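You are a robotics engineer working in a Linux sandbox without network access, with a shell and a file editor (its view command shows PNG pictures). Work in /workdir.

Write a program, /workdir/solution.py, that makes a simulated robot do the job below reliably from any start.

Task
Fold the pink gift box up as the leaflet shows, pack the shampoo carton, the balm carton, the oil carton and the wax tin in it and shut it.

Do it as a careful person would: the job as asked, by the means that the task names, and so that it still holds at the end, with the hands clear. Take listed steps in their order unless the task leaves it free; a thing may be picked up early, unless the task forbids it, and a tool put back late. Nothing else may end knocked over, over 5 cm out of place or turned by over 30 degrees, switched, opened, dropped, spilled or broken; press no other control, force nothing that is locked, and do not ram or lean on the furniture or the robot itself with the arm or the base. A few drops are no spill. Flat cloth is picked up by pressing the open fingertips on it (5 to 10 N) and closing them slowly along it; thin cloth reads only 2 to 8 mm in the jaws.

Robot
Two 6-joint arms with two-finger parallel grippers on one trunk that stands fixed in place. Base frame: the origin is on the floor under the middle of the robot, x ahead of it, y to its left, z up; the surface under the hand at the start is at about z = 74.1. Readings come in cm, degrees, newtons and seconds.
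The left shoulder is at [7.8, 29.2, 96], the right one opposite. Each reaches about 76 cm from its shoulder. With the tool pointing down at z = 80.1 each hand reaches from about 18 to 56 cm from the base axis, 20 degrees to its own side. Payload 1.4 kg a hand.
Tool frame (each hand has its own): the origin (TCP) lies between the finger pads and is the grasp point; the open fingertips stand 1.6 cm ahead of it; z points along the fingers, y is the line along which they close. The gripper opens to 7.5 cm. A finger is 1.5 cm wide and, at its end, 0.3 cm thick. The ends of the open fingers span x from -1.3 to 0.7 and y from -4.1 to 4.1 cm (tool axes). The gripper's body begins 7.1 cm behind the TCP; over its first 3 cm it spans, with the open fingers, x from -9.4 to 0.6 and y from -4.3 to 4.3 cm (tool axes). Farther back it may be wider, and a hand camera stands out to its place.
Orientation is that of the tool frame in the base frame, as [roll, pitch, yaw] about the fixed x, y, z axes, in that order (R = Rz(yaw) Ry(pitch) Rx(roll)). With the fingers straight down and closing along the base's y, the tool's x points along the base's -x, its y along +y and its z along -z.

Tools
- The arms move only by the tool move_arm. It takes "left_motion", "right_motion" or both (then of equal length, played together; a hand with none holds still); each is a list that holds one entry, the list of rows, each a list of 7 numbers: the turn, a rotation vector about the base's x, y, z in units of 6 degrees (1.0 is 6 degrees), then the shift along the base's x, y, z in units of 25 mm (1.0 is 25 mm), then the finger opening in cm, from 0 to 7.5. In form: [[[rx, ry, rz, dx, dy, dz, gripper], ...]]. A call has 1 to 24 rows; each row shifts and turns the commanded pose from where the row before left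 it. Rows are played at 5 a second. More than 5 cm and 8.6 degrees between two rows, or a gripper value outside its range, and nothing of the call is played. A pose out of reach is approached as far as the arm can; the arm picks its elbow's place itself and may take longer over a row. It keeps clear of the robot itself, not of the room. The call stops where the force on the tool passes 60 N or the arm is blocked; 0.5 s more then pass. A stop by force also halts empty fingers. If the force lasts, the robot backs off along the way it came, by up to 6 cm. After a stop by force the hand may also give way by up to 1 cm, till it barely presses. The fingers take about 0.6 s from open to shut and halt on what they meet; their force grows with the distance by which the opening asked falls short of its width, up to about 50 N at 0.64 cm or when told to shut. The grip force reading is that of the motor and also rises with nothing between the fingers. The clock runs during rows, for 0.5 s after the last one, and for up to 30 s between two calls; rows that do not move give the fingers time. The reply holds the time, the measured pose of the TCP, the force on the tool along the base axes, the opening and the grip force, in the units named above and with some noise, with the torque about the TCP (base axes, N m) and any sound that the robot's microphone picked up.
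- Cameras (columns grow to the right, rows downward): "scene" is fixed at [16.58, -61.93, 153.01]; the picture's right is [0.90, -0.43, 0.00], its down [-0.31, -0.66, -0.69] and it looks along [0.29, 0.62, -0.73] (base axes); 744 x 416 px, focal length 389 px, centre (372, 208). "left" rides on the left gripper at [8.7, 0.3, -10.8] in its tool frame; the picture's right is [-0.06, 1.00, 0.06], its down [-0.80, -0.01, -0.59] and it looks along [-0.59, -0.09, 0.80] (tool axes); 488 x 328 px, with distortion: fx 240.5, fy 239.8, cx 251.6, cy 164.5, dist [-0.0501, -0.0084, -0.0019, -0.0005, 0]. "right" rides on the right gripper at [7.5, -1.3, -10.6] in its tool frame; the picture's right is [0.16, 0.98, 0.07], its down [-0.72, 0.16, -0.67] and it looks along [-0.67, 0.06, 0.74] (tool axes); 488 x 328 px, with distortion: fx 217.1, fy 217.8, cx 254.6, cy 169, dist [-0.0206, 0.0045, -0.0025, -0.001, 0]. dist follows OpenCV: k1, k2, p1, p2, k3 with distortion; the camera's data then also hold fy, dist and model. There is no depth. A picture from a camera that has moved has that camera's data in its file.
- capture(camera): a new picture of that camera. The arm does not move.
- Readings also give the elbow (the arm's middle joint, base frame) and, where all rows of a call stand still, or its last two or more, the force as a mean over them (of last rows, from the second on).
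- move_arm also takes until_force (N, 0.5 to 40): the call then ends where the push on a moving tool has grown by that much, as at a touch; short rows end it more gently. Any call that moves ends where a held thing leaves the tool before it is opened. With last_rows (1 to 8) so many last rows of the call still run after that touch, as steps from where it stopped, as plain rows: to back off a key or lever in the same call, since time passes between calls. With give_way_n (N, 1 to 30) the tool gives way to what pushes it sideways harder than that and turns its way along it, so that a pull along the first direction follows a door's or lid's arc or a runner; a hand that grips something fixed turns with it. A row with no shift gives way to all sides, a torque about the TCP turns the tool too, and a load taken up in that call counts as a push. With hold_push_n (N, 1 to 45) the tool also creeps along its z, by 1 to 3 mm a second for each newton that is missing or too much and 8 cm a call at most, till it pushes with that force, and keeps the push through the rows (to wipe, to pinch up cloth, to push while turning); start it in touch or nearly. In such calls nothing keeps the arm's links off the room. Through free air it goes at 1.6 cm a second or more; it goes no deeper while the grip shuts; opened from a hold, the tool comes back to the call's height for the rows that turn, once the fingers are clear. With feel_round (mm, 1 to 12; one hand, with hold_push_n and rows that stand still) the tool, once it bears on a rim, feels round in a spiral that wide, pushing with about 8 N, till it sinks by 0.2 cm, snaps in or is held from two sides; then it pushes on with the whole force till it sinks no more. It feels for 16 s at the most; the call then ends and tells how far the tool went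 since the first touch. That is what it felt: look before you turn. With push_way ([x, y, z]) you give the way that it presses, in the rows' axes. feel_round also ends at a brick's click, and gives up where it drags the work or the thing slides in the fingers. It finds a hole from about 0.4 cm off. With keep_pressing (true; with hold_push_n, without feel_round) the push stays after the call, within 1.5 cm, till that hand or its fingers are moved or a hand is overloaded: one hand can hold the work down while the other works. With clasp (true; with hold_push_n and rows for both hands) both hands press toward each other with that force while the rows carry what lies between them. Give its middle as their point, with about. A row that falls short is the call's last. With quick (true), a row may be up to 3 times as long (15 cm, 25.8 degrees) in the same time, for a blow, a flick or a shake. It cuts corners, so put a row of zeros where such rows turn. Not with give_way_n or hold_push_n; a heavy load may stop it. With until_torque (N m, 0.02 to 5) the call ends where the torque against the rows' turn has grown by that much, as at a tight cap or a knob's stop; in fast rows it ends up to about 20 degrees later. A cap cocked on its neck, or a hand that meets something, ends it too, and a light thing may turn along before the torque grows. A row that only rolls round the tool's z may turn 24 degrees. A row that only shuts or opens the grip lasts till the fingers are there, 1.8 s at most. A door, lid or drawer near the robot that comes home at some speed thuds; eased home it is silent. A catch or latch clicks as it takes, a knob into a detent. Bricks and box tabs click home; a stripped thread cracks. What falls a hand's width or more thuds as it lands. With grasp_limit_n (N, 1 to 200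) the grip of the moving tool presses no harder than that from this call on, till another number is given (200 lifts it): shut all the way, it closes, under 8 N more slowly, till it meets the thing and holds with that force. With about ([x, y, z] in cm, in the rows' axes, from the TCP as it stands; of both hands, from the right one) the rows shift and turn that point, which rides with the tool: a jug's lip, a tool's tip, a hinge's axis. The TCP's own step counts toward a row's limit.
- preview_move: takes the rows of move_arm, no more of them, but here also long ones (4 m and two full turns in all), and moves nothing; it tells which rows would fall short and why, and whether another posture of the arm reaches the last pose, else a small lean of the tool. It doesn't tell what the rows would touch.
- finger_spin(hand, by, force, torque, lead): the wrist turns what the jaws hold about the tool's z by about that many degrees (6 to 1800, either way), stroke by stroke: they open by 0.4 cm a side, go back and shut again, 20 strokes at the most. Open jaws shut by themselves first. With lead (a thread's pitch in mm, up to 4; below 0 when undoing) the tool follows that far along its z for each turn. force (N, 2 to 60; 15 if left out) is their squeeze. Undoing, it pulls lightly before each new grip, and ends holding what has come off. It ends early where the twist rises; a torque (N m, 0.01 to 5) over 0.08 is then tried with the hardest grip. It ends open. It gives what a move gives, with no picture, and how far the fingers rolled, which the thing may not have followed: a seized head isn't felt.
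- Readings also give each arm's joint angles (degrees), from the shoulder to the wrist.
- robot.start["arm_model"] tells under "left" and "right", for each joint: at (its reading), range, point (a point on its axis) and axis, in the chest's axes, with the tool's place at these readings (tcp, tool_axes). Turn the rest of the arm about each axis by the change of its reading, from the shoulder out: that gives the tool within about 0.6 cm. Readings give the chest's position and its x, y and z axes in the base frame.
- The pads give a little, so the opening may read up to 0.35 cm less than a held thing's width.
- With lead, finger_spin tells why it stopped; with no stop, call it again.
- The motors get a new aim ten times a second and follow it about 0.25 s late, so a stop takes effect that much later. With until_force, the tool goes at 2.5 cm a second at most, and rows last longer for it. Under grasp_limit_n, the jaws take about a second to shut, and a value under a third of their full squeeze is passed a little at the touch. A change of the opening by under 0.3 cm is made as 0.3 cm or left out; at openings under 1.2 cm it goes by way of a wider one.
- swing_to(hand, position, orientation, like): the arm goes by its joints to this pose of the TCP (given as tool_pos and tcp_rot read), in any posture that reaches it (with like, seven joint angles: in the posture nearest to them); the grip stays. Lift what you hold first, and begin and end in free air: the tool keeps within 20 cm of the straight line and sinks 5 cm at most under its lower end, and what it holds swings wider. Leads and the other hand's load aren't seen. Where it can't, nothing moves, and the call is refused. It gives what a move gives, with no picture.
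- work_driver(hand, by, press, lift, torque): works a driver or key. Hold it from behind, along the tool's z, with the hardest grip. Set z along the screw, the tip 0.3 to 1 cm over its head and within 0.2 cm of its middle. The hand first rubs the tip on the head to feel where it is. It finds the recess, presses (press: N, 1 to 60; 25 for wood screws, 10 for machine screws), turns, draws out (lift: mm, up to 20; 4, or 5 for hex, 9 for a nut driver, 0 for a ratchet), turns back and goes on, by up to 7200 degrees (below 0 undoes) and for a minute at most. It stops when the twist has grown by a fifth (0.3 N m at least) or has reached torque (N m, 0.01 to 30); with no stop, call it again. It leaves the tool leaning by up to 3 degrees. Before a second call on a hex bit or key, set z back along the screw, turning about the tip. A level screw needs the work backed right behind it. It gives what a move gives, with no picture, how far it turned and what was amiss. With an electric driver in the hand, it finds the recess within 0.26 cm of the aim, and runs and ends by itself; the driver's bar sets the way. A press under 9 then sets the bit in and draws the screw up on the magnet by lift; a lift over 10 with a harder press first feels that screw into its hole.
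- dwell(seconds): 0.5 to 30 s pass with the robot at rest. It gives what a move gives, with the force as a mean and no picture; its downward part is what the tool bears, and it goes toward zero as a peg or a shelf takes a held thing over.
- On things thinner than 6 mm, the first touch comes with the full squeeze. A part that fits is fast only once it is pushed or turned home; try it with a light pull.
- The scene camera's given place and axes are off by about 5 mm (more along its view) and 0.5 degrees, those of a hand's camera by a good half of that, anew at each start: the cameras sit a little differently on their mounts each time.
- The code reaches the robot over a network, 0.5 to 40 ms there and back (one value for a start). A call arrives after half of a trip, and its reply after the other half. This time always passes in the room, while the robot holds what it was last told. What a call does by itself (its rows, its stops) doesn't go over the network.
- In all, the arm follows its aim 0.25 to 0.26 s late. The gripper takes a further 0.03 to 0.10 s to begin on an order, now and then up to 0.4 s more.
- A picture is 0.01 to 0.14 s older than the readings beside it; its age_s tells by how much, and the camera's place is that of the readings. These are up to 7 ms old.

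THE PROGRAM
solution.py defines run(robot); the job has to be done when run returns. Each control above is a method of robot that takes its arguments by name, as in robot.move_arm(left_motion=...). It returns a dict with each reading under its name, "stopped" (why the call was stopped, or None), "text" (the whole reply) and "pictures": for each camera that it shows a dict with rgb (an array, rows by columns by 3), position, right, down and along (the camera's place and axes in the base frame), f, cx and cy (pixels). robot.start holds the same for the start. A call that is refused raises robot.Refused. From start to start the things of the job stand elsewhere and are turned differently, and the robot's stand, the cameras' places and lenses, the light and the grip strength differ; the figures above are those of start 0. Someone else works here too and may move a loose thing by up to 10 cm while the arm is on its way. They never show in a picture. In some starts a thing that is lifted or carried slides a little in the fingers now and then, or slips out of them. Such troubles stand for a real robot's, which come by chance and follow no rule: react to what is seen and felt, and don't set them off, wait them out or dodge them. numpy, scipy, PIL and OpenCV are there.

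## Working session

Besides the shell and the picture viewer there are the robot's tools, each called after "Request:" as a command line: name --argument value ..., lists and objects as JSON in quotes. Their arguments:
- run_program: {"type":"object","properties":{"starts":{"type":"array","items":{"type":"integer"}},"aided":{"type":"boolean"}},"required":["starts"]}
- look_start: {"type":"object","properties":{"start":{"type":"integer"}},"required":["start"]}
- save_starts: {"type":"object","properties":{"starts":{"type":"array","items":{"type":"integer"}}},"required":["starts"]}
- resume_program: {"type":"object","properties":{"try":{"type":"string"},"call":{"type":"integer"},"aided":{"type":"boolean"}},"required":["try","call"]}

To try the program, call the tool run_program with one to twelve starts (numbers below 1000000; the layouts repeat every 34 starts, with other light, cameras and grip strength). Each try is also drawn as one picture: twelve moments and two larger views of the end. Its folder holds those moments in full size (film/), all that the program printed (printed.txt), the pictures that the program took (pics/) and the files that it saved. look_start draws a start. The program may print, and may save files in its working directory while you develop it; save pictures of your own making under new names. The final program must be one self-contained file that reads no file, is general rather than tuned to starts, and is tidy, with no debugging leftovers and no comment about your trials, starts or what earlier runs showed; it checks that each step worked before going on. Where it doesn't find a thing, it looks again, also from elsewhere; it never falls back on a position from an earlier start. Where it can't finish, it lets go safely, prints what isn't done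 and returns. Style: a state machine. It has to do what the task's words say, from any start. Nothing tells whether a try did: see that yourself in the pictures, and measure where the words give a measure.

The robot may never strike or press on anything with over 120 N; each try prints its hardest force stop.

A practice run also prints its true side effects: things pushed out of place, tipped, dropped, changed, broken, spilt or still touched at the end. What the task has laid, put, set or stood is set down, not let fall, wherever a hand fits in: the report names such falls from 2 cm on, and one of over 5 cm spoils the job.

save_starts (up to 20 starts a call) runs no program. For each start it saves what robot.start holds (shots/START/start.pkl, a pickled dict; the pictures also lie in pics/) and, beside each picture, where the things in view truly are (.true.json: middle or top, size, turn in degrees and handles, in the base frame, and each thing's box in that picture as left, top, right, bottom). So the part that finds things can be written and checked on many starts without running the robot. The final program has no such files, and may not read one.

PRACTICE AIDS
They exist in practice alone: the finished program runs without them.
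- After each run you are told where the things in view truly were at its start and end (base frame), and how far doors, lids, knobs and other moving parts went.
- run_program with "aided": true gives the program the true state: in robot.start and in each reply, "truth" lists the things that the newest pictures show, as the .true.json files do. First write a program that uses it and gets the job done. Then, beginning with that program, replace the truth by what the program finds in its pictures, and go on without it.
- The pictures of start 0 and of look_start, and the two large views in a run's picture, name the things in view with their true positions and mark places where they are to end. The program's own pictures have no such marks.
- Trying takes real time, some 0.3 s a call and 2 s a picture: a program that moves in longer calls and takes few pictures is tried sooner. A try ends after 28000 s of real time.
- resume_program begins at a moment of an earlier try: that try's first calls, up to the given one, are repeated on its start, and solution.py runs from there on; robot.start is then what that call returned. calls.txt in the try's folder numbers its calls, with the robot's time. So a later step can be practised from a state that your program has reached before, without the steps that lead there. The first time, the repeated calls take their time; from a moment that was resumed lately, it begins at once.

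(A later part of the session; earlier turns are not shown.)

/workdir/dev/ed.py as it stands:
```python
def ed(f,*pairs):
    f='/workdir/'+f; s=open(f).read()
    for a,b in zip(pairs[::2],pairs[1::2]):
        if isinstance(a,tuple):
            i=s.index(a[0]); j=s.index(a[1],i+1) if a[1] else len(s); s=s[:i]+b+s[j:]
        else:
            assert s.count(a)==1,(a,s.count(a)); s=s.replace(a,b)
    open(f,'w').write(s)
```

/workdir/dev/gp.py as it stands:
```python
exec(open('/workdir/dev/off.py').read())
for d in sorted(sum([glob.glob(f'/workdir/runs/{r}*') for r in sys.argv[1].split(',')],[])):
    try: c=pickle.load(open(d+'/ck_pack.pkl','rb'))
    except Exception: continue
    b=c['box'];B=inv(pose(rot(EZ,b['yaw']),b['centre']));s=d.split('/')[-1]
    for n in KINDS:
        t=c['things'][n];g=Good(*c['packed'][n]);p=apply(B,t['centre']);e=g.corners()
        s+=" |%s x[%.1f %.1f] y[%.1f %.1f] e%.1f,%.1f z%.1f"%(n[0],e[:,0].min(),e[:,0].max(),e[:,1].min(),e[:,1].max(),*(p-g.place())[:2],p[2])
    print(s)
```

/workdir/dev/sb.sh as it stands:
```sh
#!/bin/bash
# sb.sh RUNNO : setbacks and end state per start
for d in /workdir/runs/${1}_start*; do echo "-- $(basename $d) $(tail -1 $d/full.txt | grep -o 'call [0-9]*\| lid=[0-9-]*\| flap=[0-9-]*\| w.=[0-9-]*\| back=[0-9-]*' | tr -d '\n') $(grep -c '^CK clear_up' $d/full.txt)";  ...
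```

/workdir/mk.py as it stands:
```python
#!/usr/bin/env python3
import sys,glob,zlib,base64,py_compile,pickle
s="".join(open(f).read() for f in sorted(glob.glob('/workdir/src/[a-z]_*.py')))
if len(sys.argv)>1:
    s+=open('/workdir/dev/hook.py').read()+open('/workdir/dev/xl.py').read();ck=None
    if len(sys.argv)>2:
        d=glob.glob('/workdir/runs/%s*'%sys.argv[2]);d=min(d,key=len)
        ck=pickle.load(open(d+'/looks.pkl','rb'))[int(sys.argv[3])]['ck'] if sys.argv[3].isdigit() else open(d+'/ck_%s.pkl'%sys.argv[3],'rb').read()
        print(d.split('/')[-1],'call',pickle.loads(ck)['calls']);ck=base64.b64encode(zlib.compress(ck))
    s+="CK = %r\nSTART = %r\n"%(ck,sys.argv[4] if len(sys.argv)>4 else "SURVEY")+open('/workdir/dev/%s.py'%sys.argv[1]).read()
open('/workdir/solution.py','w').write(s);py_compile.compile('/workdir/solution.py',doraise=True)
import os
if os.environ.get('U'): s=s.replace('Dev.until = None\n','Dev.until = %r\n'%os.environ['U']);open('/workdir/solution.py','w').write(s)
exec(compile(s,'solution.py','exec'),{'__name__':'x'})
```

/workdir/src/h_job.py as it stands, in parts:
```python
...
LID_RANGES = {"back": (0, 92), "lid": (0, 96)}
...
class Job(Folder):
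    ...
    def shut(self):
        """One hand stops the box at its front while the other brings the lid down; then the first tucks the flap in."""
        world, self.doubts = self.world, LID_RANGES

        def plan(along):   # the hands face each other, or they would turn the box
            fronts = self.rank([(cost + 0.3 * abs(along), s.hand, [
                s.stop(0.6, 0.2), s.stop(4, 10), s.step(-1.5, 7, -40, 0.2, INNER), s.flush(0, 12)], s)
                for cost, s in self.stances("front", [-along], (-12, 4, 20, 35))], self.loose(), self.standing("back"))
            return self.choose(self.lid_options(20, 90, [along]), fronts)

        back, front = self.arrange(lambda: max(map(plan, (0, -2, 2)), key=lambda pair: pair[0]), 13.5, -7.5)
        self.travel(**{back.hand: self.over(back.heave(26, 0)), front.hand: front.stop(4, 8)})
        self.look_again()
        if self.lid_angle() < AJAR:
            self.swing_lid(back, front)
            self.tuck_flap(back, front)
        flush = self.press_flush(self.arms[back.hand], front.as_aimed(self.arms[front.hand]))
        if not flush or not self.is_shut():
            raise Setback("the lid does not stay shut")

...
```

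Request:
resume_program --try "134_start56" --call 607 --aided true

```text
start 56: the program ran to its end; ended at 1599 s after 518 calls; force stops 0; side effects: none; picture: runs/135_start56/film.png
truly, at the start (base frame, cm): pink gift box middle [44.0, 9.3, 73.6], turned 171.0 degrees; shampoo carton middle [48.3, 35.1, 74.5], turned -117.0 degrees; pink gift box inside top [44.0, 9.2, 73.8], turned 171.0 degrees; balm carton middle [55.4, -33.6, 74.6], turned -74.0 degrees; oil carton middle [41.0, -29.2, 74.5], turned -90.0 degrees; wax tin middle [35.9, 39.0, 74.6], turned 158.0 degrees; pink gift box right front ear middle [34.3, 21.7, 73.6], turned to -0.0 degrees (shut 90.0, open 0.0); pink gift box right side middle [32.6, 11.1, 73.6], turned to -0.0 degrees (shut 90.0, open 0.0); pink gift box front wall middle [45.6, 19.7, 73.6], turned to -0.0 degrees (shut 90.0, open 0.0); pink gift box wall top middle [46.0, 22.4, 73.6], turned to -0.0 degrees (shut 90.0, open 0.0); pink gift box inner wall middle [46.4, 25.0, 73.6], turned to -0.0 degrees (shut 90.0, open 0.0); pink gift box right lid wing middle [30.4, -9.7, 73.6], turned to 0.0 degrees (shut 90.0, open 0.0); pink gift box right back ear middle [31.0, 0.7, 73.6], turned to 0.0 degrees (shut 90.0, open 0.0); pink gift box back wall middle [42.4, -1.1, 73.6], turned to -0.0 degrees (shut 90.0, open 0.0); pink gift box lid middle [40.9, -11.0, 73.6], turned to -0.0 degrees (shut 90.0, open 0.0); pink gift box left front ear middle [57.0, 18.2, 73.6], turned to -0.0 degrees (shut 90.0, open 0.0)
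truly, at the end (base frame, cm): pink gift box wall top middle [44.9, 17.4, 78.4], turned to 76.9 degrees (shut 90.0, open 0.0); pink gift box front wall middle [44.9, 17.7, 76.0], turned to 89.6 degrees (shut 90.0, open 0.0); pink gift box inner wall middle [44.8, 17.0, 76.2], turned to 102.0 degrees (shut 90.0, open 0.0); pink gift box lid flap middle [44.8, 16.5, 76.4], turned to 86.9 degrees (shut 90.0, open 0.0); pink gift box right side middle [35.2, 10.1, 76.0], turned to 89.2 degrees (shut 90.0, open 0.0); pink gift box right lid wing middle [35.8, 9.7, 76.5], turned to 95.4 degrees (shut 90.0, open 0.0); pink gift box lid middle [44.3, 8.8, 78.3], turned to 92.7 degrees (shut 90.0, open 0.0); pink gift box left side middle [53.5, 8.9, 76.0], turned to 90.0 degrees (shut 90.0, open 0.0); pink gift box back wall middle [43.8, 1.3, 76.0], turned to 87.3 degrees (shut 90.0, open 0.0); dryer nozzle middle [1.7, 59.8, 77.4], turned -2.0 degrees
truly, parts that move: pink gift box right front ear turns from 90 (shut) to 0 (open) degrees: -0 at the start, -13.9 to 172 on the way, 89.6 at the end; pink gift box right side turns from 90 (shut) to 0 (open) degrees: -0 at the start, -0 to 143.5 on the way, 89.2 at the end; pink gift box front wall turns from 90 (shut) to 0 (open) degrees: -0 at the start, -0.1 to 90.9 on the way, 89.6 at the end; pink gift box wall top turns from 90 (shut) to 0 (open) degrees: -0 at the start, -0.2 to 86.1 on the way, 76.9 at the end; pink gift box inner wall turns from 90 (shut) to 0 (open) degrees: -0 at the start, -0 to 111 on the way, 102 at the end; pink gift box right lid wing turns from 90 (shut) to 0 (open) degrees: 0 at the start, 0 to 172 on the way, 95.4 at the end; pink gift box right back ear turns from 90 (shut) to 0 (open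) degrees: 0 at the start, -14.1 to 172 on the way, 89.6 at the end; pink gift box back wall turns from 90 (shut) to 0 (open) degrees: -0 at the start, -0.6 to 90.6 on the way, 87.3 at the end
```

```bash
cd /workdir && dev/sb.sh 135; grep -c . runs/135_start56/full.txt; grep "pick\|set_down\|drag" runs/135_start56/full.txt | cut -c1-80
```

```text
-- 135_start56 call 1125 w+=95 back=87 lid=93 flap=87 w-=96 1
|b x[-7.8 -3.7] y[-4.7 6.0] z1.3 |s x[-3.9 6.5] y[2.7 7.5] z1.2 |o x[4.4 7.2] y[-5.7 2.5] z1.2 |w x[-2.2 3.0] y[-4.5 0.6] z1.3
469
  pick oil carton Grasp(hand='right', turn=180, lean=0)
  set_down right []
  drag [ 41.6   8.  184. ]
  drag [ 39.6   8.  170. ]
  pick balm carton Grasp(hand='right', turn=180, lean=20)
  pick shampoo carton Grasp(hand='left', turn=0, lean=0)
  pick oil carton Grasp(hand='right', turn=180, lean=10)
  pick wax tin Grasp(hand='left', turn=150, lean=0)
  drag [ 45.1   8.  170. ]
```

```bash
cd /workdir && ./mk.py && python3 - <<'EOF'
import ast,re,collections
s=open('solution.py').read();t=ast.parse(s)
words=collections.Counter(re.findall(r'[A-Za-z_]\w*',s))
for n in ast.walk(t):
    if isinstance(n,(ast.FunctionDef,ast.ClassDef)) and words[n.name]<2: print('unused def',n.name)
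    if isinstance(n,(ast.Import,ast.ImportFrom)):
        for a in n.names:
            if words[(a.asname or a.name)]<2: print('unused import',a.name)
for n in t.body:
    if isinstance(n,ast.Assign):
        for x in ast.walk(n.targets[0]):
            if isinstance(x,ast.Name) and words[x.id]<2: print('unused const',x.id)
for f in ast.walk(t):
    if isinstance(f,ast.FunctionDef):
        st={x.id for x in ast.walk(f) if isinstance(x,ast.Name) and isinstance(x.ctx,ast.Store)}|{a.arg for a in f.args.args}
        ld={x.id for x in ast.walk(f) if isinstance(x,ast.Name) and isinstance(x.ctx,ast.Load)}
        if st-ld-{'_','self'}: print(f.name,st-ld-{'_','self'})
print(max(map(len,s.split('\n'))), s.count('\n'), re.findall(r'print\(.*|open\(.*',s))
EOF
sed -n 400,680p src/g_fold.py
```

```text
unused def run
shut {'world'}
142 2653 ['print("Setback:", trouble)', 'print("Not done: " + "; ".join(state.purpose for state in left) if left else "The box is folded, packed and shut.")']
        arm.go(arm.here()._replace(grip=3.5), grasp_limit_n=200)
        self.lift(stance.hand)
        self.look()

    def spread(self, wall, along):
        """Slides the jaws down a wall and opens them, which pushes a good there away from the wall."""
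        stance = self.best(self.rank([(cost, s.hand, [s.astride(7, 3.5), s.astride(1.5, 3.0)], s)
                                      for cost, s in self.stances(wall, [along])], self.loose(), self.standing()))[1]
        if stance:
            arm = self.arms[stance.hand]
            self.alone(stance.hand, stance.astride(7, 3.5))
            self.look_again([stance.hand, "scene"])
            arm.settle(stance.astride(5.8, 3.5))
            arm.go(*[stance.astride(z, grip) for z, grip in ((3.5, 3), (3.5, 0.5), (1.7, 0.7), (1.5, 2.7))], speed=0.3, rest=2)
            self.lift(stance.hand)
            self.world.loosen_box(0.8, 2)
            self.review(stance.hand)

    def shove_back(self, name, length):
        """Takes a packed good again, to shift it so far toward the back wall."""
        world = self.world
        grasp, = self.arrange(lambda: self.best(self.grasps(world.packed[name].moved(world.box()), 1.2)), 8, -8)
        self.alone(grasp.hand, grasp.step(world.packed[name].moved(world.box()), 1.2))
        self.review(grasp.hand)
        good = world.packed[name].moved(world.box())
        self.close_jaws(good, grasp, 1.2)
        self.shove(self.arms[grasp.hand], grasp.step(good, -1.2), length * world.box()[:3, 1])

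    def straddle(self, stance, x, press):
        """Presses the inner finger on the card at x, and tells at which tilt the outer one just leaves the table."""
        arm, lowest = self.arms[stance.hand], np.inf
        arm.glide(stance.step(x, 2.5, -5, WIDE, INNER))
        self.look([stance.hand])
        arm.settle(stance.step(x, 1.2, -5, WIDE, INNER))
        arm.go(stance.pinch(x, -5, WIDE, 0), stance.pinch(x, -5, WIDE, 5), speed=0.3)
        for tilt in range(-5, 4):
            arm.go(stance.pin(x, tilt, WIDE, press), speed=0.5)
            lowest = min(lowest, stance.where(arm)[1])
            if stance.where(arm)[1] > lowest + 0.15:
                break
        return tilt - (stance.where(arm)[1] - lowest) / WIDE / RAD

    def crack(self, stance, length, rise):
        """Lifts a flat flap's edge by friction, so far that its crease gives."""
        arm, stance = self.arms[stance.hand], stance.on_corner()
        press, draw = self.crack_forces()
        x = length - 7.1 + 0.3 * (self.slips % 5 == 4)
        level = self.straddle(stance, x, press) - 0.3
        arm.go(stance.pin(x, level, WIDE, press))
        arm.go(stance.pin(x, level, 7, press)._replace(grip=6.1), rest=3, grasp_limit_n=0.45 * press)
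        low = stance.where(arm)[1]
        for turns in range(18):
            inward = np.clip(draw + 8 * (stance.where(arm, INNER)[0] - x + 0.2), 2, draw)
            arm.nip()
            arm.go(*[stance.pry(arm, turn, inward, press) for turn in (0.3, 1.5, 2.7)])
            press -= turns > 6
            if stance.where(arm)[1] > low + rise or turns > 1 and arm.squeeze < 1.5 or arm.width < length + 0.3:
                break
        arm.go(stance.pry(arm, 0, 0, 25)._replace(grip=min(arm.width + 1, WIDE)))
        self.let_go(stance, stance.where(arm, INNER)[0], heading(stance.where(arm) - stance.where(arm, INNER)))

    def let_go(self, stance, x, tilt):
        self.arms[stance.hand].glide(stance.pinch(x, tilt, WIDE, 0), stance.step(x + 0.3, 2.5, 26, WIDE, INNER),
                                     speed=1.5, grasp_limit_n=200)
        self.world.loosen_box(0.5, 2)

    def gauge(self, stance, step=None):
        """Looks from here and from over the inner side of the crease, or the step, since one view can't tell a flap's angle."""
        arm, first = self.arms[stance.hand], self.picture(stance.hand)
        arm.glide(step or stance.step(max(stance.where(arm, INNER)[0], -3), 3, 0, WIDE, INNER))
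        self.inspect([stance.hand, "scene"], [first])
        if self.world.match < 0.35:
            raise Setback("the box does not look as it should")

    def ratchet(self, stance, length, top, press=24):
        """Takes a flap whose edge is off the table as far over as one pinch can, up to the top angle."""
        arm, start, upright = self.arms[stance.hand], self.world.angle(stance.crease), min(top, 100)
        edge = behind(length, start)
        x = max(max(edge[0], 0.3) + 0.5 - WIDE, -length - 0.8)
        level = np.interp(edge[1], (1, 2, 4), (-4, -1, 5))
        radius = min(length - 1.2, 0.15 - 0.5 * x)

        def on_edge(angle, tilt):
            return (behind(length, angle) - (x, BOARD)) @ (cos(tilt), sin(tilt))

        arm.settle(stance.step(x, 1.1, level, WIDE, INNER))
        arm.go(stance.pinch(x, level, WIDE, 0), stance.pinch(x, level, WIDE, press))
        if start < 70:
            arm.go(stance.pinch(x, level, 6.9, press, 0.8), rest=2, grasp_limit_n=0.45 * press)
            for tilt in (14, 28):
                width = arm.width - 0.6
                arm.go(stance.pinch(x, tilt, width, press, min(1.2, width - on_edge(upright + 10, 28))), speed=0.5)
            while on_edge(upright + 5, 28) < arm.width < width - 0.5:
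                width = arm.width - 0.5
                arm.go(stance.pinch(x, 28, width, press, 0.8), speed=0.5, rest=1)
        if start >= 70 or arm.width < on_edge(100, 28):
            path = [stance.bend(x, radius, angle, press) for angle in np.linspace(100, top if radius > 1.9 else 120, 6)]
            arm.go(*path, speed=0.5, rest=1, grasp_limit_n=0.7 * press)
            arm.go(*path[::-1], speed=0.5)
        arm.go(stance.pinch(x, 20, WIDE, press), speed=0.5, grasp_limit_n=200)
        self.let_go(stance, x, 20)

    def flap_options(self, name, alongs, length=None, whole=True):
        """Ranked stances for lifting a flap's edge and, if whole, for working it right over."""
        length, back, press = length or flap_length(name), self.world.angle("back"), self.crack_forces()[0]
        return self.rank([(cost + 2 * (not -5 < s.lean < 22), s.hand, [
            s.step(length - 7, 7, 0, WIDE, INNER), s.pin(length - 7.1, -5, WIDE, press), s.pin(length - 7, 26, 6.5, press - 6)]
            + whole * [s.bend(-length - 0.8, 0.55 + length / 2, angle, 24) for angle in (126, 170)]
            + ([self.on_lid(s, back).raised(3)] if back > 5 else []), s)
            for cost, s in self.stances(name, alongs)], self.standing(but="back" if "lid" in lineage(name) else name))

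    def on_lid(self, stance, back):
        """The inner finger over its place on the lid, when the back wall is at this angle and the lid in proportion."""
        world, step = self.world, stance.step(flap_length(stance.crease) - 7, 2.5, -4.4, WIDE, INNER)
        place = apply(inv(world.box()) @ step.T, step.point)
        lid = world.poses(changes={"back": back, "lid": world.angle("lid") * back / max(world.angle("back"), 1)})["lid"]
        return step._replace(T=tool_at(step.T[:3, :3], apply(lid, place), step.point)).raised(back / 12)

    def bear_down(self, stance):
        """Brings the springy lid down near the table with the inner finger."""
        world = self.world
        self.arms[stance.hand].glide(*[self.on_lid(stance, back) for back in np.linspace(world.angle("back"), 0, 4)], speed=1.2)
        for name in ("back", "lid"):
            world.expect(name, min(world.angle(name), 6), 4)

    def ear_stance(self, name):
        end = np.sign(PANELS[name].crease[1])
        places = [(x, -end * y) for x in (0, -4, 4) for y in (3, 10.5, 15.8)]

        def plan():
            options = []
            for hand, turn, skew, lean in itertools.product(HANDS, (90, -90), (0, -12, 12), (16, 26, 36)):
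                s = Astride(self.world, hand, name, turn, skew, lean)
                steps = [s.poke(-45).raised(6), s.poke(-45), s.poke(100, 2), s.swing(30), s.swing(90, 2), s.swing(180)]
                options.append((0.1 * abs(skew) + 0.04 * (36 - lean), hand, steps, s))
            return self.choose(self.rank(options, self.loose(), self.standing()), self.holds(places))

        return self.arrange(plan)

    def poke_ear(self, stance):
        arm, start = self.arms[stance.hand], min(self.world.angle(stance.ear) - 24, -42)
        arm.glide(stance.poke(start).raised(5))
        self.look([stance.hand])
        arm.settle(stance.poke(start))
        arm.go(*[stance.poke(angle, 2) for angle in np.linspace(start + 20, 80, 6)], speed=0.6)
        arm.go(*[stance.poke(angle) for angle in (50, 20)])

    def turn_ear(self, stance, top):
        """Swings an ear in, and pinches it toward its side wall up to the top angle."""
        arm, start = self.arms[stance.hand], self.world.angle(stance.ear) - 25
        arm.glide(stance.swing(start).raised(4))
        self.look([stance.hand])
        arm.settle(stance.swing(start))
        arm.go(*[stance.swing(angle, 1.5) for angle in np.linspace(start, 110, 5)], stance.swing(130, 1.5, 0.25), speed=0.6)
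        arm.go(stance.swing(145, 0, 0), stance.swing(top, 0, 0), speed=0.3, rest=2, grasp_limit_n=25)
        arm.go(stance.swing(135, 0, 0), *[stance.swing(angle) for angle in (110, 90, 70)], speed=0.6, grasp_limit_n=200)

    def front_stance(self):
        def plan():
            works = self.rank([(cost, s.hand, [s.scoop(11, 0).raised(11), s.scoop(11, 0), s.scoop(9.7, 95), s.clamp(20, -35, 0, down=15),
                                               s.clamp(0, 26, 0, down=18), s.sweep(20, 55, 0, 2), s.prop(90), s.sleeve(1, 1, 14),
                                               s.sleeve(10, 3)], s)
                               for cost, s in self.stances("front", (0, -2, 2))], self.loose(), self.standing("front"))
            return self.choose(works, self.holds([(x, y) for x in (0, -3, 3) for y in (3.5, 5)]))

        return self.arrange(plan, 7, -7.5)

    def scoop_front(self, stance):
        """Gets a finger under the lifted front edge, and raises the three front panels by it."""
        arm, length = self.arms[stance.hand], stance.polar("inner", -17.9)[0]
        arm.settle(stance.scoop(11.2, 0).raised(0.5))
        arm.go(stance.step(10.6, 0, -25, 3, force=(0, -2)))
        arm.follow([stance.scoop(length, angle, 4) for angle in range(6, 99)], 1, 8, 1.3)

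    def curl_front(self, stance):
        """Clamps the inner wall and the rim and turns them together, since a stiff rim would keep the tabs from going home."""
        arm, radius = self.arms[stance.hand], WALL
        arm.go(stance.scoop(9.7, 70), stance.clamp(52, -35, 3.5, 7.5), stance.clamp(45, -35, 3, radius), speed=0.8)
        for grip in (2.5, 1.5):
            radius += WALL - 0.25 - norm(stance.where(arm, 0) - (0, MID))
            arm.go(stance.clamp(45, -35, grip, radius), speed=0.4, rest=1)
        arm.go(stance.clamp(45, -35, 0, radius), speed=0.3, rest=3, grasp_limit_n=35)
        if not 0.13 < arm.width < 0.9:
            raise Setback("the front wall did not come up")
        arm.follow([stance.clamp(wall, -35, 0) for wall in range(45, 2, -1)], 4, 18)
        arm.go(*[stance.clamp(0, tilt, 0, down=18) for tilt in (-20, 0, 26)], speed=0.5, rest=1)
        arm.go(stance.clamp(25, 22, 0), stance.clamp(55, 22, 0), speed=0.6)
        arm.go(stance.clamp(38, 5, 3.5), stance.step(3.2, 10.5, 0, 3.5, 0), grasp_limit_n=200)

    def roll_front(self, stance):
        """Pushes the front wall upright by the inner wall, and rolls that over the ears and down."""
        arm, wall, over = self.arms[stance.hand], min(self.world.angle("front"), 55), min(self.front_roll(), 95)
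        arm.glide(self.over(stance.sweep(wall, over, outside=2.2)))
        arm.settle(stance.sweep(wall, over, outside=2.2))
        arm.go(stance.sweep(wall, over), *[stance.sweep(angle, over + 8, 3) for angle in np.linspace(wall + 8, 70, 4)], speed=0.6)
        arm.follow([stance.prop(angle) for angle in range(42, 92)], 3, 8)
        for over, down in ((95, 2), (115, 5), (135, 8), (152, 8)):
            arm.go(stance.roll(over, down), speed=0.3, rest=1, grasp_limit_n=20)

    def front_roll(self):
        return self.world.angle("rim") + self.world.angle("inner")

    def seat_front(self, stance):
        """Pinches the rolled wall shut. The tabs drag on the floor, less with each pinch, and then drop into the slots."""
        arm = self.arms[stance.hand]
        for squeeze in (30, 45, 50, 50, 50):
            arm.go(stance.sleeve(0.9, 3.0, 2), speed=0.4, rest=1)
            if stance.where(arm)[1] > 3.4:
                break
            arm.go(stance.sleeve(1.1, 0), speed=0.25, rest=4, grasp_limit_n=squeeze)
            if arm.width < 0.98 or self.tabs_clicked():
                break
        shut = 0.5 < arm.width < 1.3 and stance.where(arm)[1] < 3.4
        for tilt in (0, 7, 14, 20):
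            if shut and not self.tabs_clicked():
                arm.go(stance.sleeve(1.1, 0.3 * (tilt == 0), 5, tilt), speed=0.3, rest=2, grasp_limit_n=22)
        arm.go(stance.sleeve(1.1, max(arm.width, 2.5), 2), speed=0.2, rest=1)
        arm.relax()
        arm.go(stance.step(0.75, max(stance.where(arm)[1], 1.8), 0, 6.8), speed=0.5, grasp_limit_n=200)
        if not shut:
            raise Setback("the front wall did not roll over")

    def press_tabs(self, x, most):
        """Presses on the rolled wall from above, ever harder, till the tabs click."""
        hold, = self.arrange(lambda: self.best(self.rim_holds([x], 28)))
        arm = self.arms[hold.hand]
        self.alone(hold.hand, hold.step())
        self.look([hold.hand])
        self.press(hold, 10)
        for force in range(14, most + 1, 4):
            _, across, above = arm.miss(hold.step()) @ self.world.box()[:3, :3]
            if not self.tabs_clicked() and above > -0.7 and abs(across) < 0.55:
                arm.go(hold.step(-force * EZ), speed=0.3, rest=2)
        self.release(hold)
        self.inspect()

    def tabs_clicked(self):
        return sum(arm.clicks for arm in self.arms.values()) >= 2

    def lid_options(self, length, last, alongs=(0, -2, 2)):
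        return self.rank([(cost + 0.3 * abs(s.along), s.hand, [
            s.heave(length + 3, 0).raised(7), *[s.heave(length, angle) for angle in (0, 20, 48)], s.heave(8.8, 30), s.heave(8.8, 102),
            *[s.lower(angle, angle / 9) for angle in (30, 66, 90) if angle <= last]], s)
            for cost, s in self.stances("back", alongs, (-12, 4, 20, 35))], self.loose(), self.standing("back"))

    def raise_lid(self, stance, panel, y):
        """Lifts the lid by its far end, slides in under it, and pushes it close to its hinge till the back wall stands."""
        arm, (length, start) = self.arms[stance.hand], stance.polar(panel, y)
        outside = stance.heave(max(length, stance.polar("flap", 32)[0]) + 3.3, min(start, 40) - 3)
        arm.glide(self.over(outside))
        self.look_again()
        arm.settle(outside.raised(0.5))
        arm.go(outside._replace(force=-2 * EZ), speed=0.3)
        clear = arm.miss(outside)[2] + 0.25   # slanted fingertips would jam on the table
        if clear > 1.5:
            raise Setback("something is in the way behind the lid")
        arm.go(outside.raised(clear), *[stance.heave(length - 0.6, angle).raised(clear)
                                        for angle in np.linspace(min(start, 40) + 1, 48, 10)], speed=0.7)
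        arm.go(stance.heave(14, 40), stance.heave(8.8, 30), speed=0.8)
        arm.go(*[stance.heave(8.8, angle, 2.5) for angle in np.linspace(40, 102, 7)], speed=0.5, rest=1)
        self.world.loosen_box(0.6, 2)
        self.look(doubts={"back": (12, 92), "lid": (8, 80)})
        if 45 < self.world.angle("back") < 78:   # the lid's hinge has given way, so push the wall itself
            arm.go(stance.heave(8.8, 66), stance.heave(7.4, 40), stance.heave(5.8, 40), speed=0.6)
            arm.go(*[stance.heave(5.8, angle, 5) for angle in (55, 70, 85, 95)], speed=0.4, rest=1)
            self.world.loosen_box(0.6, 2)
            self.look(doubts={"back": (12, 92), "lid": (8, 80)})

    def tuck_ear(self, name):
        """Pushes a back ear in again that stands out over the back wall and would jam it."""
        along = apply(inv(crease_frame("back")), (5.6 * np.sign(PANELS[name].crease[0]), 0, 0))[1]
        stance, = self.arrange(lambda: self.best(self.rank([(cost, s.hand, [s.nudge(3).raised(4), s.nudge(3), s.nudge(0)], s)
                                                            for cost, s in self.stances("back", [along])], (), self.standing())))
        arm = self.arms[stance.hand]
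        self.alone(stance.hand, stance.nudge(3))
        self.look_again([stance.hand, "scene"])
        arm.settle(stance.nudge(3))
        arm.go(stance.nudge(-0.5), speed=0.4, rest=1)
        arm.go(stance.nudge(1))
        self.lift(stance.hand)
        self.world.loosen_box(0.6, 2)
```

```bash
cd /workdir && sed -n 1,40p src/a_geom.py; grep -n '#\|"""' src/a_geom.py src/c_view.py src/d_world.py src/e_goods.py | cut -d: -f3- | sed 's/^ *//' | cut -c1-150
```

```text
"""Fold the pink gift box as its leaflet shows, pack the four goods in it and shut it.

Lengths are in cm, angles in degrees, forces in newtons.
"""
import enum
import itertools
import re
from collections import namedtuple
from contextlib import contextmanager, suppress

import cv2
import numpy as np
from scipy.ndimage import maximum_filter1d
from scipy.optimize import least_squares
from scipy.spatial.distance import cdist
from scipy.spatial.transform import Rotation

# ---------------------------------------------------------------- geometry

EX, EY, EZ = np.eye(3)
RAD = np.pi / 180
DOWN = np.diag([-1.0, 1.0, -1.0])


def sin(deg):
    return np.sin(np.radians(deg))


def cos(deg):
    return np.cos(np.radians(deg))


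def ray(deg):
    return np.array([cos(deg), sin(deg)])


def heading(v):
    return np.degrees(np.arctan2(v[1], v[0]))


"""Fold the pink gift box as its leaflet shows, pack the four goods in it and shut it.
"""
# ---------------------------------------------------------------- geometry
"""Turn about a unit axis; an array of angles gives an array of matrices."""
# ---------------------------------------------------------------- the arms
STIFFNESS = np.array([80.0, 80.0, 80.0, 10.0, 10.0, 10.0]) * RAD   # N m for each degree
STICTION = np.array([0.12, 0.38, 0.28, 0.22, 0.2, 0.22])           # how far a joint trails its command
GEAR_GIVE = 0.07                                                   # unread give, as a share of the read one
"""Poses of the six joints and the tool; q may hold many postures."""
"""Each joint's axis and a point on it."""
"""Balls that cover an arm: frame, place in it, radius, which finger carries it, and whether it is a finger's blade."""
"""A fingertip's corner on the camera's side, so far from the middle along the closing line."""
"""The tool pose that brings this point of the tool to that place."""
"""Corners of the last 3 cm of a finger (1 or -1)."""
# ---------------------------------------------------------------- pictures
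TRUNK = (GRID[..., 0] < 19) & (abs(GRID[..., 1]) < 40)   # where the robot's own foot shows
"""One picture with its lens. T is the camera's pose as given; World.eye corrects it."""
"""Pixels of points given in the camera's axes."""
"""Where the rays through these pixels meet a level plane."""
"""Mask of the pixels that have this tint."""
"""Mask of the pixels that are washed out, and those next to them."""
"""For each cell of the table's grid: its pixel, and whether the picture shows it."""
"""The gains of red, green and blue that make the table grey."""
"""Whether these pixels lie in the picture with no arm in front."""
"""For each folding of the box: how well its panels cover the pink, each with one shade."""
"""The edge samples at which this view should show pink giving way to something else, or a scored line."""
"""How far along each normal the nearest drop in pink, or dark line, lies (pixels), and whether there is one."""
# ---------------------------------------------------------------- what is known
"""A Kalman filter over the box's pose, its crease angles, and the errors of the arms and cameras."""
BOX = np.arange(4)                                  # x, y, table height, yaw
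self.x[offset[1]], self.x[base[4]] = 0.85, -0.85   # the shoulder's axis leans back
ties[base[0], offset[3]] = 0.39                    # the fingertips read about right whatever the wrist's error
self.table, self.depth = pose(p=(20, 0, 0)), 40.0   # the table's near edge, and how far it is free behind that
self.goods, self.packed = {}, {}                    # loose goods in the base frame, packed ones in the box's
self.match = 0.0                                    # the share of the box's outline that the last look bore out
"""Imagines the box at another place (x, y, yaw)."""
"""Imagines these loose goods gone."""
"""By how much the unloaded joints truly differ from their readings."""
"""The small move that takes an arm from its nominal mount to its true one."""
"""Puts the box where its shape best covers the pink in the views; tells how well it does (1 at best)."""
"""Finds the table's near edge as the longest straight line before the blank."""
"""Corrects a hand camera's mount by where its picture shows the two fingertips."""
"""How each edge sample moves along its normal with each unknown."""
"""The estimate and its covariance that best match the edges in these views, but for the skipped panels."""
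"""The length of cut edges, and creases if asked, (pixels) that the views bear out, and the length they should."""
"""How well the views bear out each guess at the creases. The edges are looked at for the likelier ones only."""
"""The best few guesses at the doubtful creases, each within its range."""
"""Takes in the views, and tells what share of the box's outline they bear out."""
"""Like observe; but if the box is not where it was, doubts the arms too, and then searches for it anew."""
# ---------------------------------------------------------------- the goods
KINDS = {   # tint and usual size
"""A carton or the tin; T is the pose of the middle of its foot."""
"""Points spread over this share of the top."""
"""Outlines of the patches that have this good's tint."""
"""The good near the guess whose outline matches the blob, and how much the two overlap (1 at best)."""
"""All that looks like this good, lying at this height, with how well it does."""
```

```bash
cd /workdir && cat > /tmp/e.py <<'EOF'
exec(open('dev/ed.py').read())
ed('src/h_job.py','''tucks the flap in."""
        world, self.doubts = self.world, LID_RANGES
''','''tucks the flap in."""
        self.doubts = LID_RANGES
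''')
EOF
python3 /tmp/e.py; ./mk.py; cp -r src dev/old/src_136; cp solution.py dev/old/solution_136.py; grep -c "Dev\.\|truth\|pickle" solution.py
```

```text
0
```

Request:
run_program --starts '[61,62,63,64,65,66,67,68,69,70,71,72]'

```text
start 61: the program ran to its end; ended at 2359 s after 1688 calls; force stops 0; side effects: none; picture: runs/136_start61/film.png
truly, at the start (base frame, cm): pink gift box middle [50.4, -15.5, 74.8], turned 12.0 degrees; shampoo carton middle [53.7, 34.9, 75.7], turned 172.0 degrees; pink gift box inside top [50.4, -15.3, 75.0], turned 12.0 degrees; balm carton middle [48.9, -47.2, 75.8], turned 79.0 degrees; oil carton middle [60.2, -39.7, 75.8], turned 141.0 degrees; wax tin middle [50.1, 25.2, 75.8], turned 102.0 degrees; pink gift box left lid wing middle [35.7, 2.6, 74.8], turned to 0.0 degrees (shut 90.0, open 0.0); pink gift box lid flap middle [44.1, 13.9, 74.8], turned to 0.0 degrees (shut 90.0, open 0.0); pink gift box lid middle [46.1, 4.6, 74.8], turned to 0.0 degrees (shut 90.0, open 0.0); pink gift box left side middle [39.1, -17.9, 74.8], turned to 0.0 degrees (shut 90.0, open 0.0); pink gift box left front ear middle [41.4, -28.4, 74.8], turned to -0.0 degrees (shut 90.0, open 0.0); pink gift box left back ear middle [37.0, -7.7, 74.8], turned to 0.0 degrees (shut 90.0, open 0.0); pink gift box back wall middle [48.2, -5.2, 74.8], turned to -0.0 degrees (shut 90.0, open 0.0); pink gift box right lid wing middle [56.3, 7.1, 74.8], turned to 0.0 degrees (shut 90.0, open 0.0); pink gift box front wall middle [52.6, -25.8, 74.8], turned to -0.0 degrees (shut 90.0, open 0.0); pink gift box wall top middle [53.2, -28.4, 74.8], turned to -0.0 degrees (shut 90.0, open 0.0)
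truly, at the end (base frame, cm): pink gift box middle [47.4, -5.9, 74.8], turned -13.0 degrees; shampoo carton middle [50.6, -1.4, 76.0], turned 167.0 degrees; pink gift box inside top [47.4, -5.7, 75.0], turned -13.0 degrees; balm carton middle [42.2, -4.9, 76.1], turned 76.0 degrees; oil carton middle [52.3, -8.6, 76.1], turned -104.0 degrees; wax tin middle [47.2, -7.5, 76.1], turned 103.0 degrees; pink gift box left lid wing middle [40.7, 3.5, 85.9], turned to 90.8 degrees (shut 90.0, open 0.0); pink gift box wall top middle [45.6, -13.6, 79.6], turned to 80.1 degrees (shut 90.0, open 0.0); pink gift box lid middle [49.6, 3.3, 86.0], turned to 51.0 degrees (shut 90.0, open 0.0); pink gift box front wall middle [45.5, -13.9, 77.2], turned to 89.5 degrees (shut 90.0, open 0.0); pink gift box inner wall middle [45.7, -13.2, 77.3], turned to 98.9 degrees (shut 90.0, open 0.0); pink gift box lid flap middle [48.8, -0.1, 94.1], turned to 55.8 degrees (shut 90.0, open 0.0); pink gift box left back ear middle [42.9, 3.2, 77.2], turned to 89.2 degrees (shut 90.0, open 0.0); pink gift box left side middle [38.5, -3.8, 77.2], turned to 89.9 degrees (shut 90.0, open 0.0); pink gift box back wall middle [49.6, 3.5, 76.7], turned to 51.4 degrees (shut 90.0, open 0.0); pink gift box right lid wing middle [57.6, -0.5, 85.9], turned to 89.1 degrees (shut 90.0, open 0.0)
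truly, parts that move: pink gift box left lid wing turns from 90 (shut) to 0 (open) degrees: 0 at the start, 0 to 163.8 on the way, 90.8 at the end; pink gift box lid flap turns from 90 (shut) to 0 (open) degrees: 0 at the start, 0 to 110.9 on the way, 55.8 at the end; pink gift box lid turns from 90 (shut) to 0 (open) degrees: 0 at the start, -0.1 to 85.7 on the way, 51 at the end; pink gift box left side turns from 90 (shut) to 0 (open) degrees: 0 at the start, 0 to 149.9 on the way, 89.9 at the end; pink gift box left front ear turns from 90 (shut) to 0 (open) degrees: -0 at the start, -32.2 to 172 on the way, 89.6 at the end; pink gift box left back ear turns from 90 (shut) to 0 (open) degrees: 0 at the start, -32.5 to 172 on the way, 89.2 at the end; pink gift box back wall turns from 90 (shut) to 0 (open) degrees: -0 at the start, -0.9 to 90.7 on the way, 51.4 at the end; pink gift box right lid wing turns from 90 (shut) to 0 (open) degrees: 0 at the start, 0 to 163.1 on the way, 89.1 at the end
Setback: the flap does not go in
Setback: the flap does not go in
Setback: the flap does not go in
Setback: the flap does not go in
Setback: the lid does not come down
Not done: shut the lid; take the hands clear

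start 62: the program ran to its end; ended at 1430 s after 1007 calls; force stops 0; side effects: none; picture: runs/136_start62/film.png
truly, at the start (base frame, cm): pink gift box middle [42.4, -10.6, 74.6], turned -15.0 degrees; shampoo carton middle [35.9, 24.9, 75.5], turned 126.0 degrees; pink gift box inside top [42.4, -10.4, 74.7], turned -15.0 degrees; balm carton middle [40.0, -43.2, 75.5], turned -92.0 degrees; oil carton middle [38.8, -55.3, 75.6], turned -12.0 degrees; wax tin middle [31.5, 35.4, 75.6], turned -171.0 degrees; pink gift box inner wall middle [38.4, -26.0, 74.6], turned to 0.0 degrees (shut 90.0, open 0.0); pink gift box wall top middle [39.0, -23.4, 74.6], turned to -0.0 degrees (shut 90.0, open 0.0); pink gift box front wall middle [39.7, -20.8, 74.6], turned to -0.0 degrees (shut 90.0, open 0.0); pink gift box left front ear middle [28.5, -18.1, 74.6], turned to -0.0 degrees (shut 90.0, open 0.0); pink gift box left back ear middle [33.9, 2.4, 74.6], turned to 0.0 degrees (shut 90.0, open 0.0); pink gift box left side middle [31.2, -7.7, 74.6], turned to 0.0 degrees (shut 90.0, open 0.0); pink gift box left lid wing middle [37.5, 12.2, 74.6], turned to 0.0 degrees (shut 90.0, open 0.0); pink gift box right front ear middle [50.8, -23.9, 74.6], turned to -0.0 degrees (shut 90.0, open 0.0); pink gift box back wall middle [45.0, -0.4, 74.6], turned to -0.0 degrees (shut 90.0, open 0.0); pink gift box lid middle [47.5, 9.3, 74.6], turned to 0.0 degrees (shut 90.0, open 0.0)
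truly, at the end (base frame, cm): pink gift box middle [37.4, -8.5, 74.6], turned -3.0 degrees; pink gift box wall top middle [37.1, -16.4, 79.3], turned to 81.9 degrees (shut 90.0, open 0.0); pink gift box front wall middle [37.0, -16.7, 77.0], turned to 89.4 degrees (shut 90.0, open 0.0); pink gift box inner wall middle [37.1, -16.0, 77.1], turned to 97.1 degrees (shut 90.0, open 0.0); pink gift box lid flap middle [37.1, -15.6, 77.4], turned to 86.9 degrees (shut 90.0, open 0.0); pink gift box lid middle [37.4, -7.8, 79.3], turned to 92.7 degrees (shut 90.0, open 0.0); pink gift box left lid wing middle [29.0, -7.8, 77.5], turned to 97.9 degrees (shut 90.0, open 0.0); pink gift box left side middle [28.2, -8.1, 77.0], turned to 89.5 degrees (shut 90.0, open 0.0); pink gift box right side middle [46.6, -8.9, 77.0], turned to 89.2 degrees (shut 90.0, open 0.0); pink gift box back wall middle [37.8, -0.3, 77.0], turned to 87.3 degrees (shut 90.0, open 0.0)
truly, parts that move: pink gift box inner wall turns from 90 (shut) to 0 (open) degrees: 0 at the start, -0.1 to 110.1 on the way, 97.1 at the end; pink gift box wall top turns from 90 (shut) to 0 (open) degrees: -0 at the start, -0.2 to 109.1 on the way, 81.9 at the end; pink gift box front wall turns from 90 (shut) to 0 (open) degrees: -0 at the start, -0.1 to 90.7 on the way, 89.4 at the end; pink gift box left front ear turns from 90 (shut) to 0 (open) degrees: -0 at the start, -36.6 to 172 on the way, 89.6 at the end; pink gift box left back ear turns from 90 (shut) to 0 (open) degrees: 0 at the start, -37 to 172 on the way, 92.1 at the end; pink gift box left side turns from 90 (shut) to 0 (open) degrees: 0 at the start, 0 to 151.1 on the way, 89.5 at the end; pink gift box left lid wing turns from 90 (shut)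 to 0 (open) degrees: 0 at the start, 0 to 172 on the way, 97.9 at the end; pink gift box right front ear turns from 90 (shut) to 0 (open) degrees: -0 at the start, -28.7 to 172 on the way, 89.6 at the end
The box is folded, packed and shut.

start 63: the program ran to its end; ended at 1743 s after 1148 calls; force stops 0; side effects: none; picture: runs/136_start63/film.png
truly, at the start (base frame, cm): pink gift box middle [40.8, -14.3, 73.2], turned 41.0 degrees; shampoo carton middle [43.7, -45.2, 74.1], turned -48.0 degrees; pink gift box inside top [40.7, -14.1, 73.4], turned 41.0 degrees; balm carton middle [49.4, 35.5, 74.2], turned 38.0 degrees; oil carton middle [32.3, -38.5, 74.2], turned -117.0 degrees; wax tin middle [43.9, 14.4, 74.2], turned 159.0 degrees; pink gift box left side middle [32.1, -21.8, 73.2], turned to 0.0 degrees (shut 90.0, open 0.0); pink gift box left front ear middle [39.1, -29.9, 73.2], turned to -0.0 degrees (shut 90.0, open 0.0); pink gift box left back ear middle [25.2, -13.9, 73.2], turned to 0.0 degrees (shut 90.0, open 0.0); pink gift box front wall middle [47.7, -22.2, 73.2], turned to -0.0 degrees (shut 90.0, open 0.0); pink gift box back wall middle [33.9, -6.3, 73.2], turned to -0.0 degrees (shut 90.0, open 0.0); pink gift box wall top middle [49.4, -24.3, 73.2], turned to -0.0 degrees (shut 90.0, open 0.0); pink gift box inner wall middle [51.2, -26.3, 73.2], turned to -0.0 degrees (shut 90.0, open 0.0); pink gift box left lid wing middle [19.2, -5.4, 73.2], turned to 0.0 degrees (shut 90.0, open 0.0); pink gift box right side middle [49.5, -6.7, 73.2], turned to 0.0 degrees (shut 90.0, open 0.0); pink gift box lid middle [27.3, 1.3, 73.2], turned to -0.0 degrees (shut 90.0, open 0.0)
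truly, at the end (base frame, cm): pink gift box wall top middle [34.3, -15.8, 78.0], turned to 81.4 degrees (shut 90.0, open 0.0); pink gift box front wall middle [34.2, -16.1, 75.6], turned to 89.5 degrees (shut 90.0, open 0.0); pink gift box inner wall middle [34.4, -15.4, 75.7], turned to 97.8 degrees (shut 90.0, open 0.0); pink gift box lid flap middle [34.6, -15.0, 76.0], turned to 86.8 degrees (shut 90.0, open 0.0); pink gift box lid middle [37.2, -7.7, 77.9], turned to 92.6 degrees (shut 90.0, open 0.0); pink gift box right side middle [45.6, -11.4, 75.6], turned to 89.4 degrees (shut 90.0, open 0.0); pink gift box left lid wing middle [29.0, -5.2, 76.1], turned to 94.9 degrees (shut 90.0, open 0.0); pink gift box left side middle [28.3, -5.3, 75.6], turned to 89.6 degrees (shut 90.0, open 0.0); pink gift box back wall middle [39.7, -0.6, 75.6], turned to 87.3 degrees (shut 90.0, open 0.0)
truly, parts that move: pink gift box left side turns from 90 (shut) to 0 (open) degrees: 0 at the start, 0 to 162.3 on the way, 89.6 at the end; pink gift box left front ear turns from 90 (shut) to 0 (open) degrees: -0 at the start, -77.3 to 172 on the way, 89.6 at the end; pink gift box left back ear turns from 90 (shut) to 0 (open) degrees: 0 at the start, -77.8 to 172 on the way, 89.4 at the end; pink gift box front wall turns from 90 (shut) to 0 (open) degrees: -0 at the start, -0.2 to 90.6 on the way, 89.5 at the end; pink gift box back wall turns from 90 (shut) to 0 (open) degrees: -0 at the start, -0.8 to 90.6 on the way, 87.3 at the end; pink gift box wall top turns from 90 (shut) to 0 (open) degrees: -0 at the start, -0.2 to 97.9 on the way, 81.4 at the end; pink gift box inner wall turns from 90 (shut) to 0 (open) degrees: -0 at the start, -0.3 to 109.3 on the way,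 97.8 at the end; pink gift box left lid wing turns from 90 (shut) to 0 (open) degrees: 0 at the start, 0 to 172 on the way, 94.9 at the end
Setback: the front wall did not come up
The box is folded, packed and shut.

start 64: the program ran to its end; ended at 1411 s after 986 calls; force stops 0; side effects: none; picture: runs/136_start64/film.png
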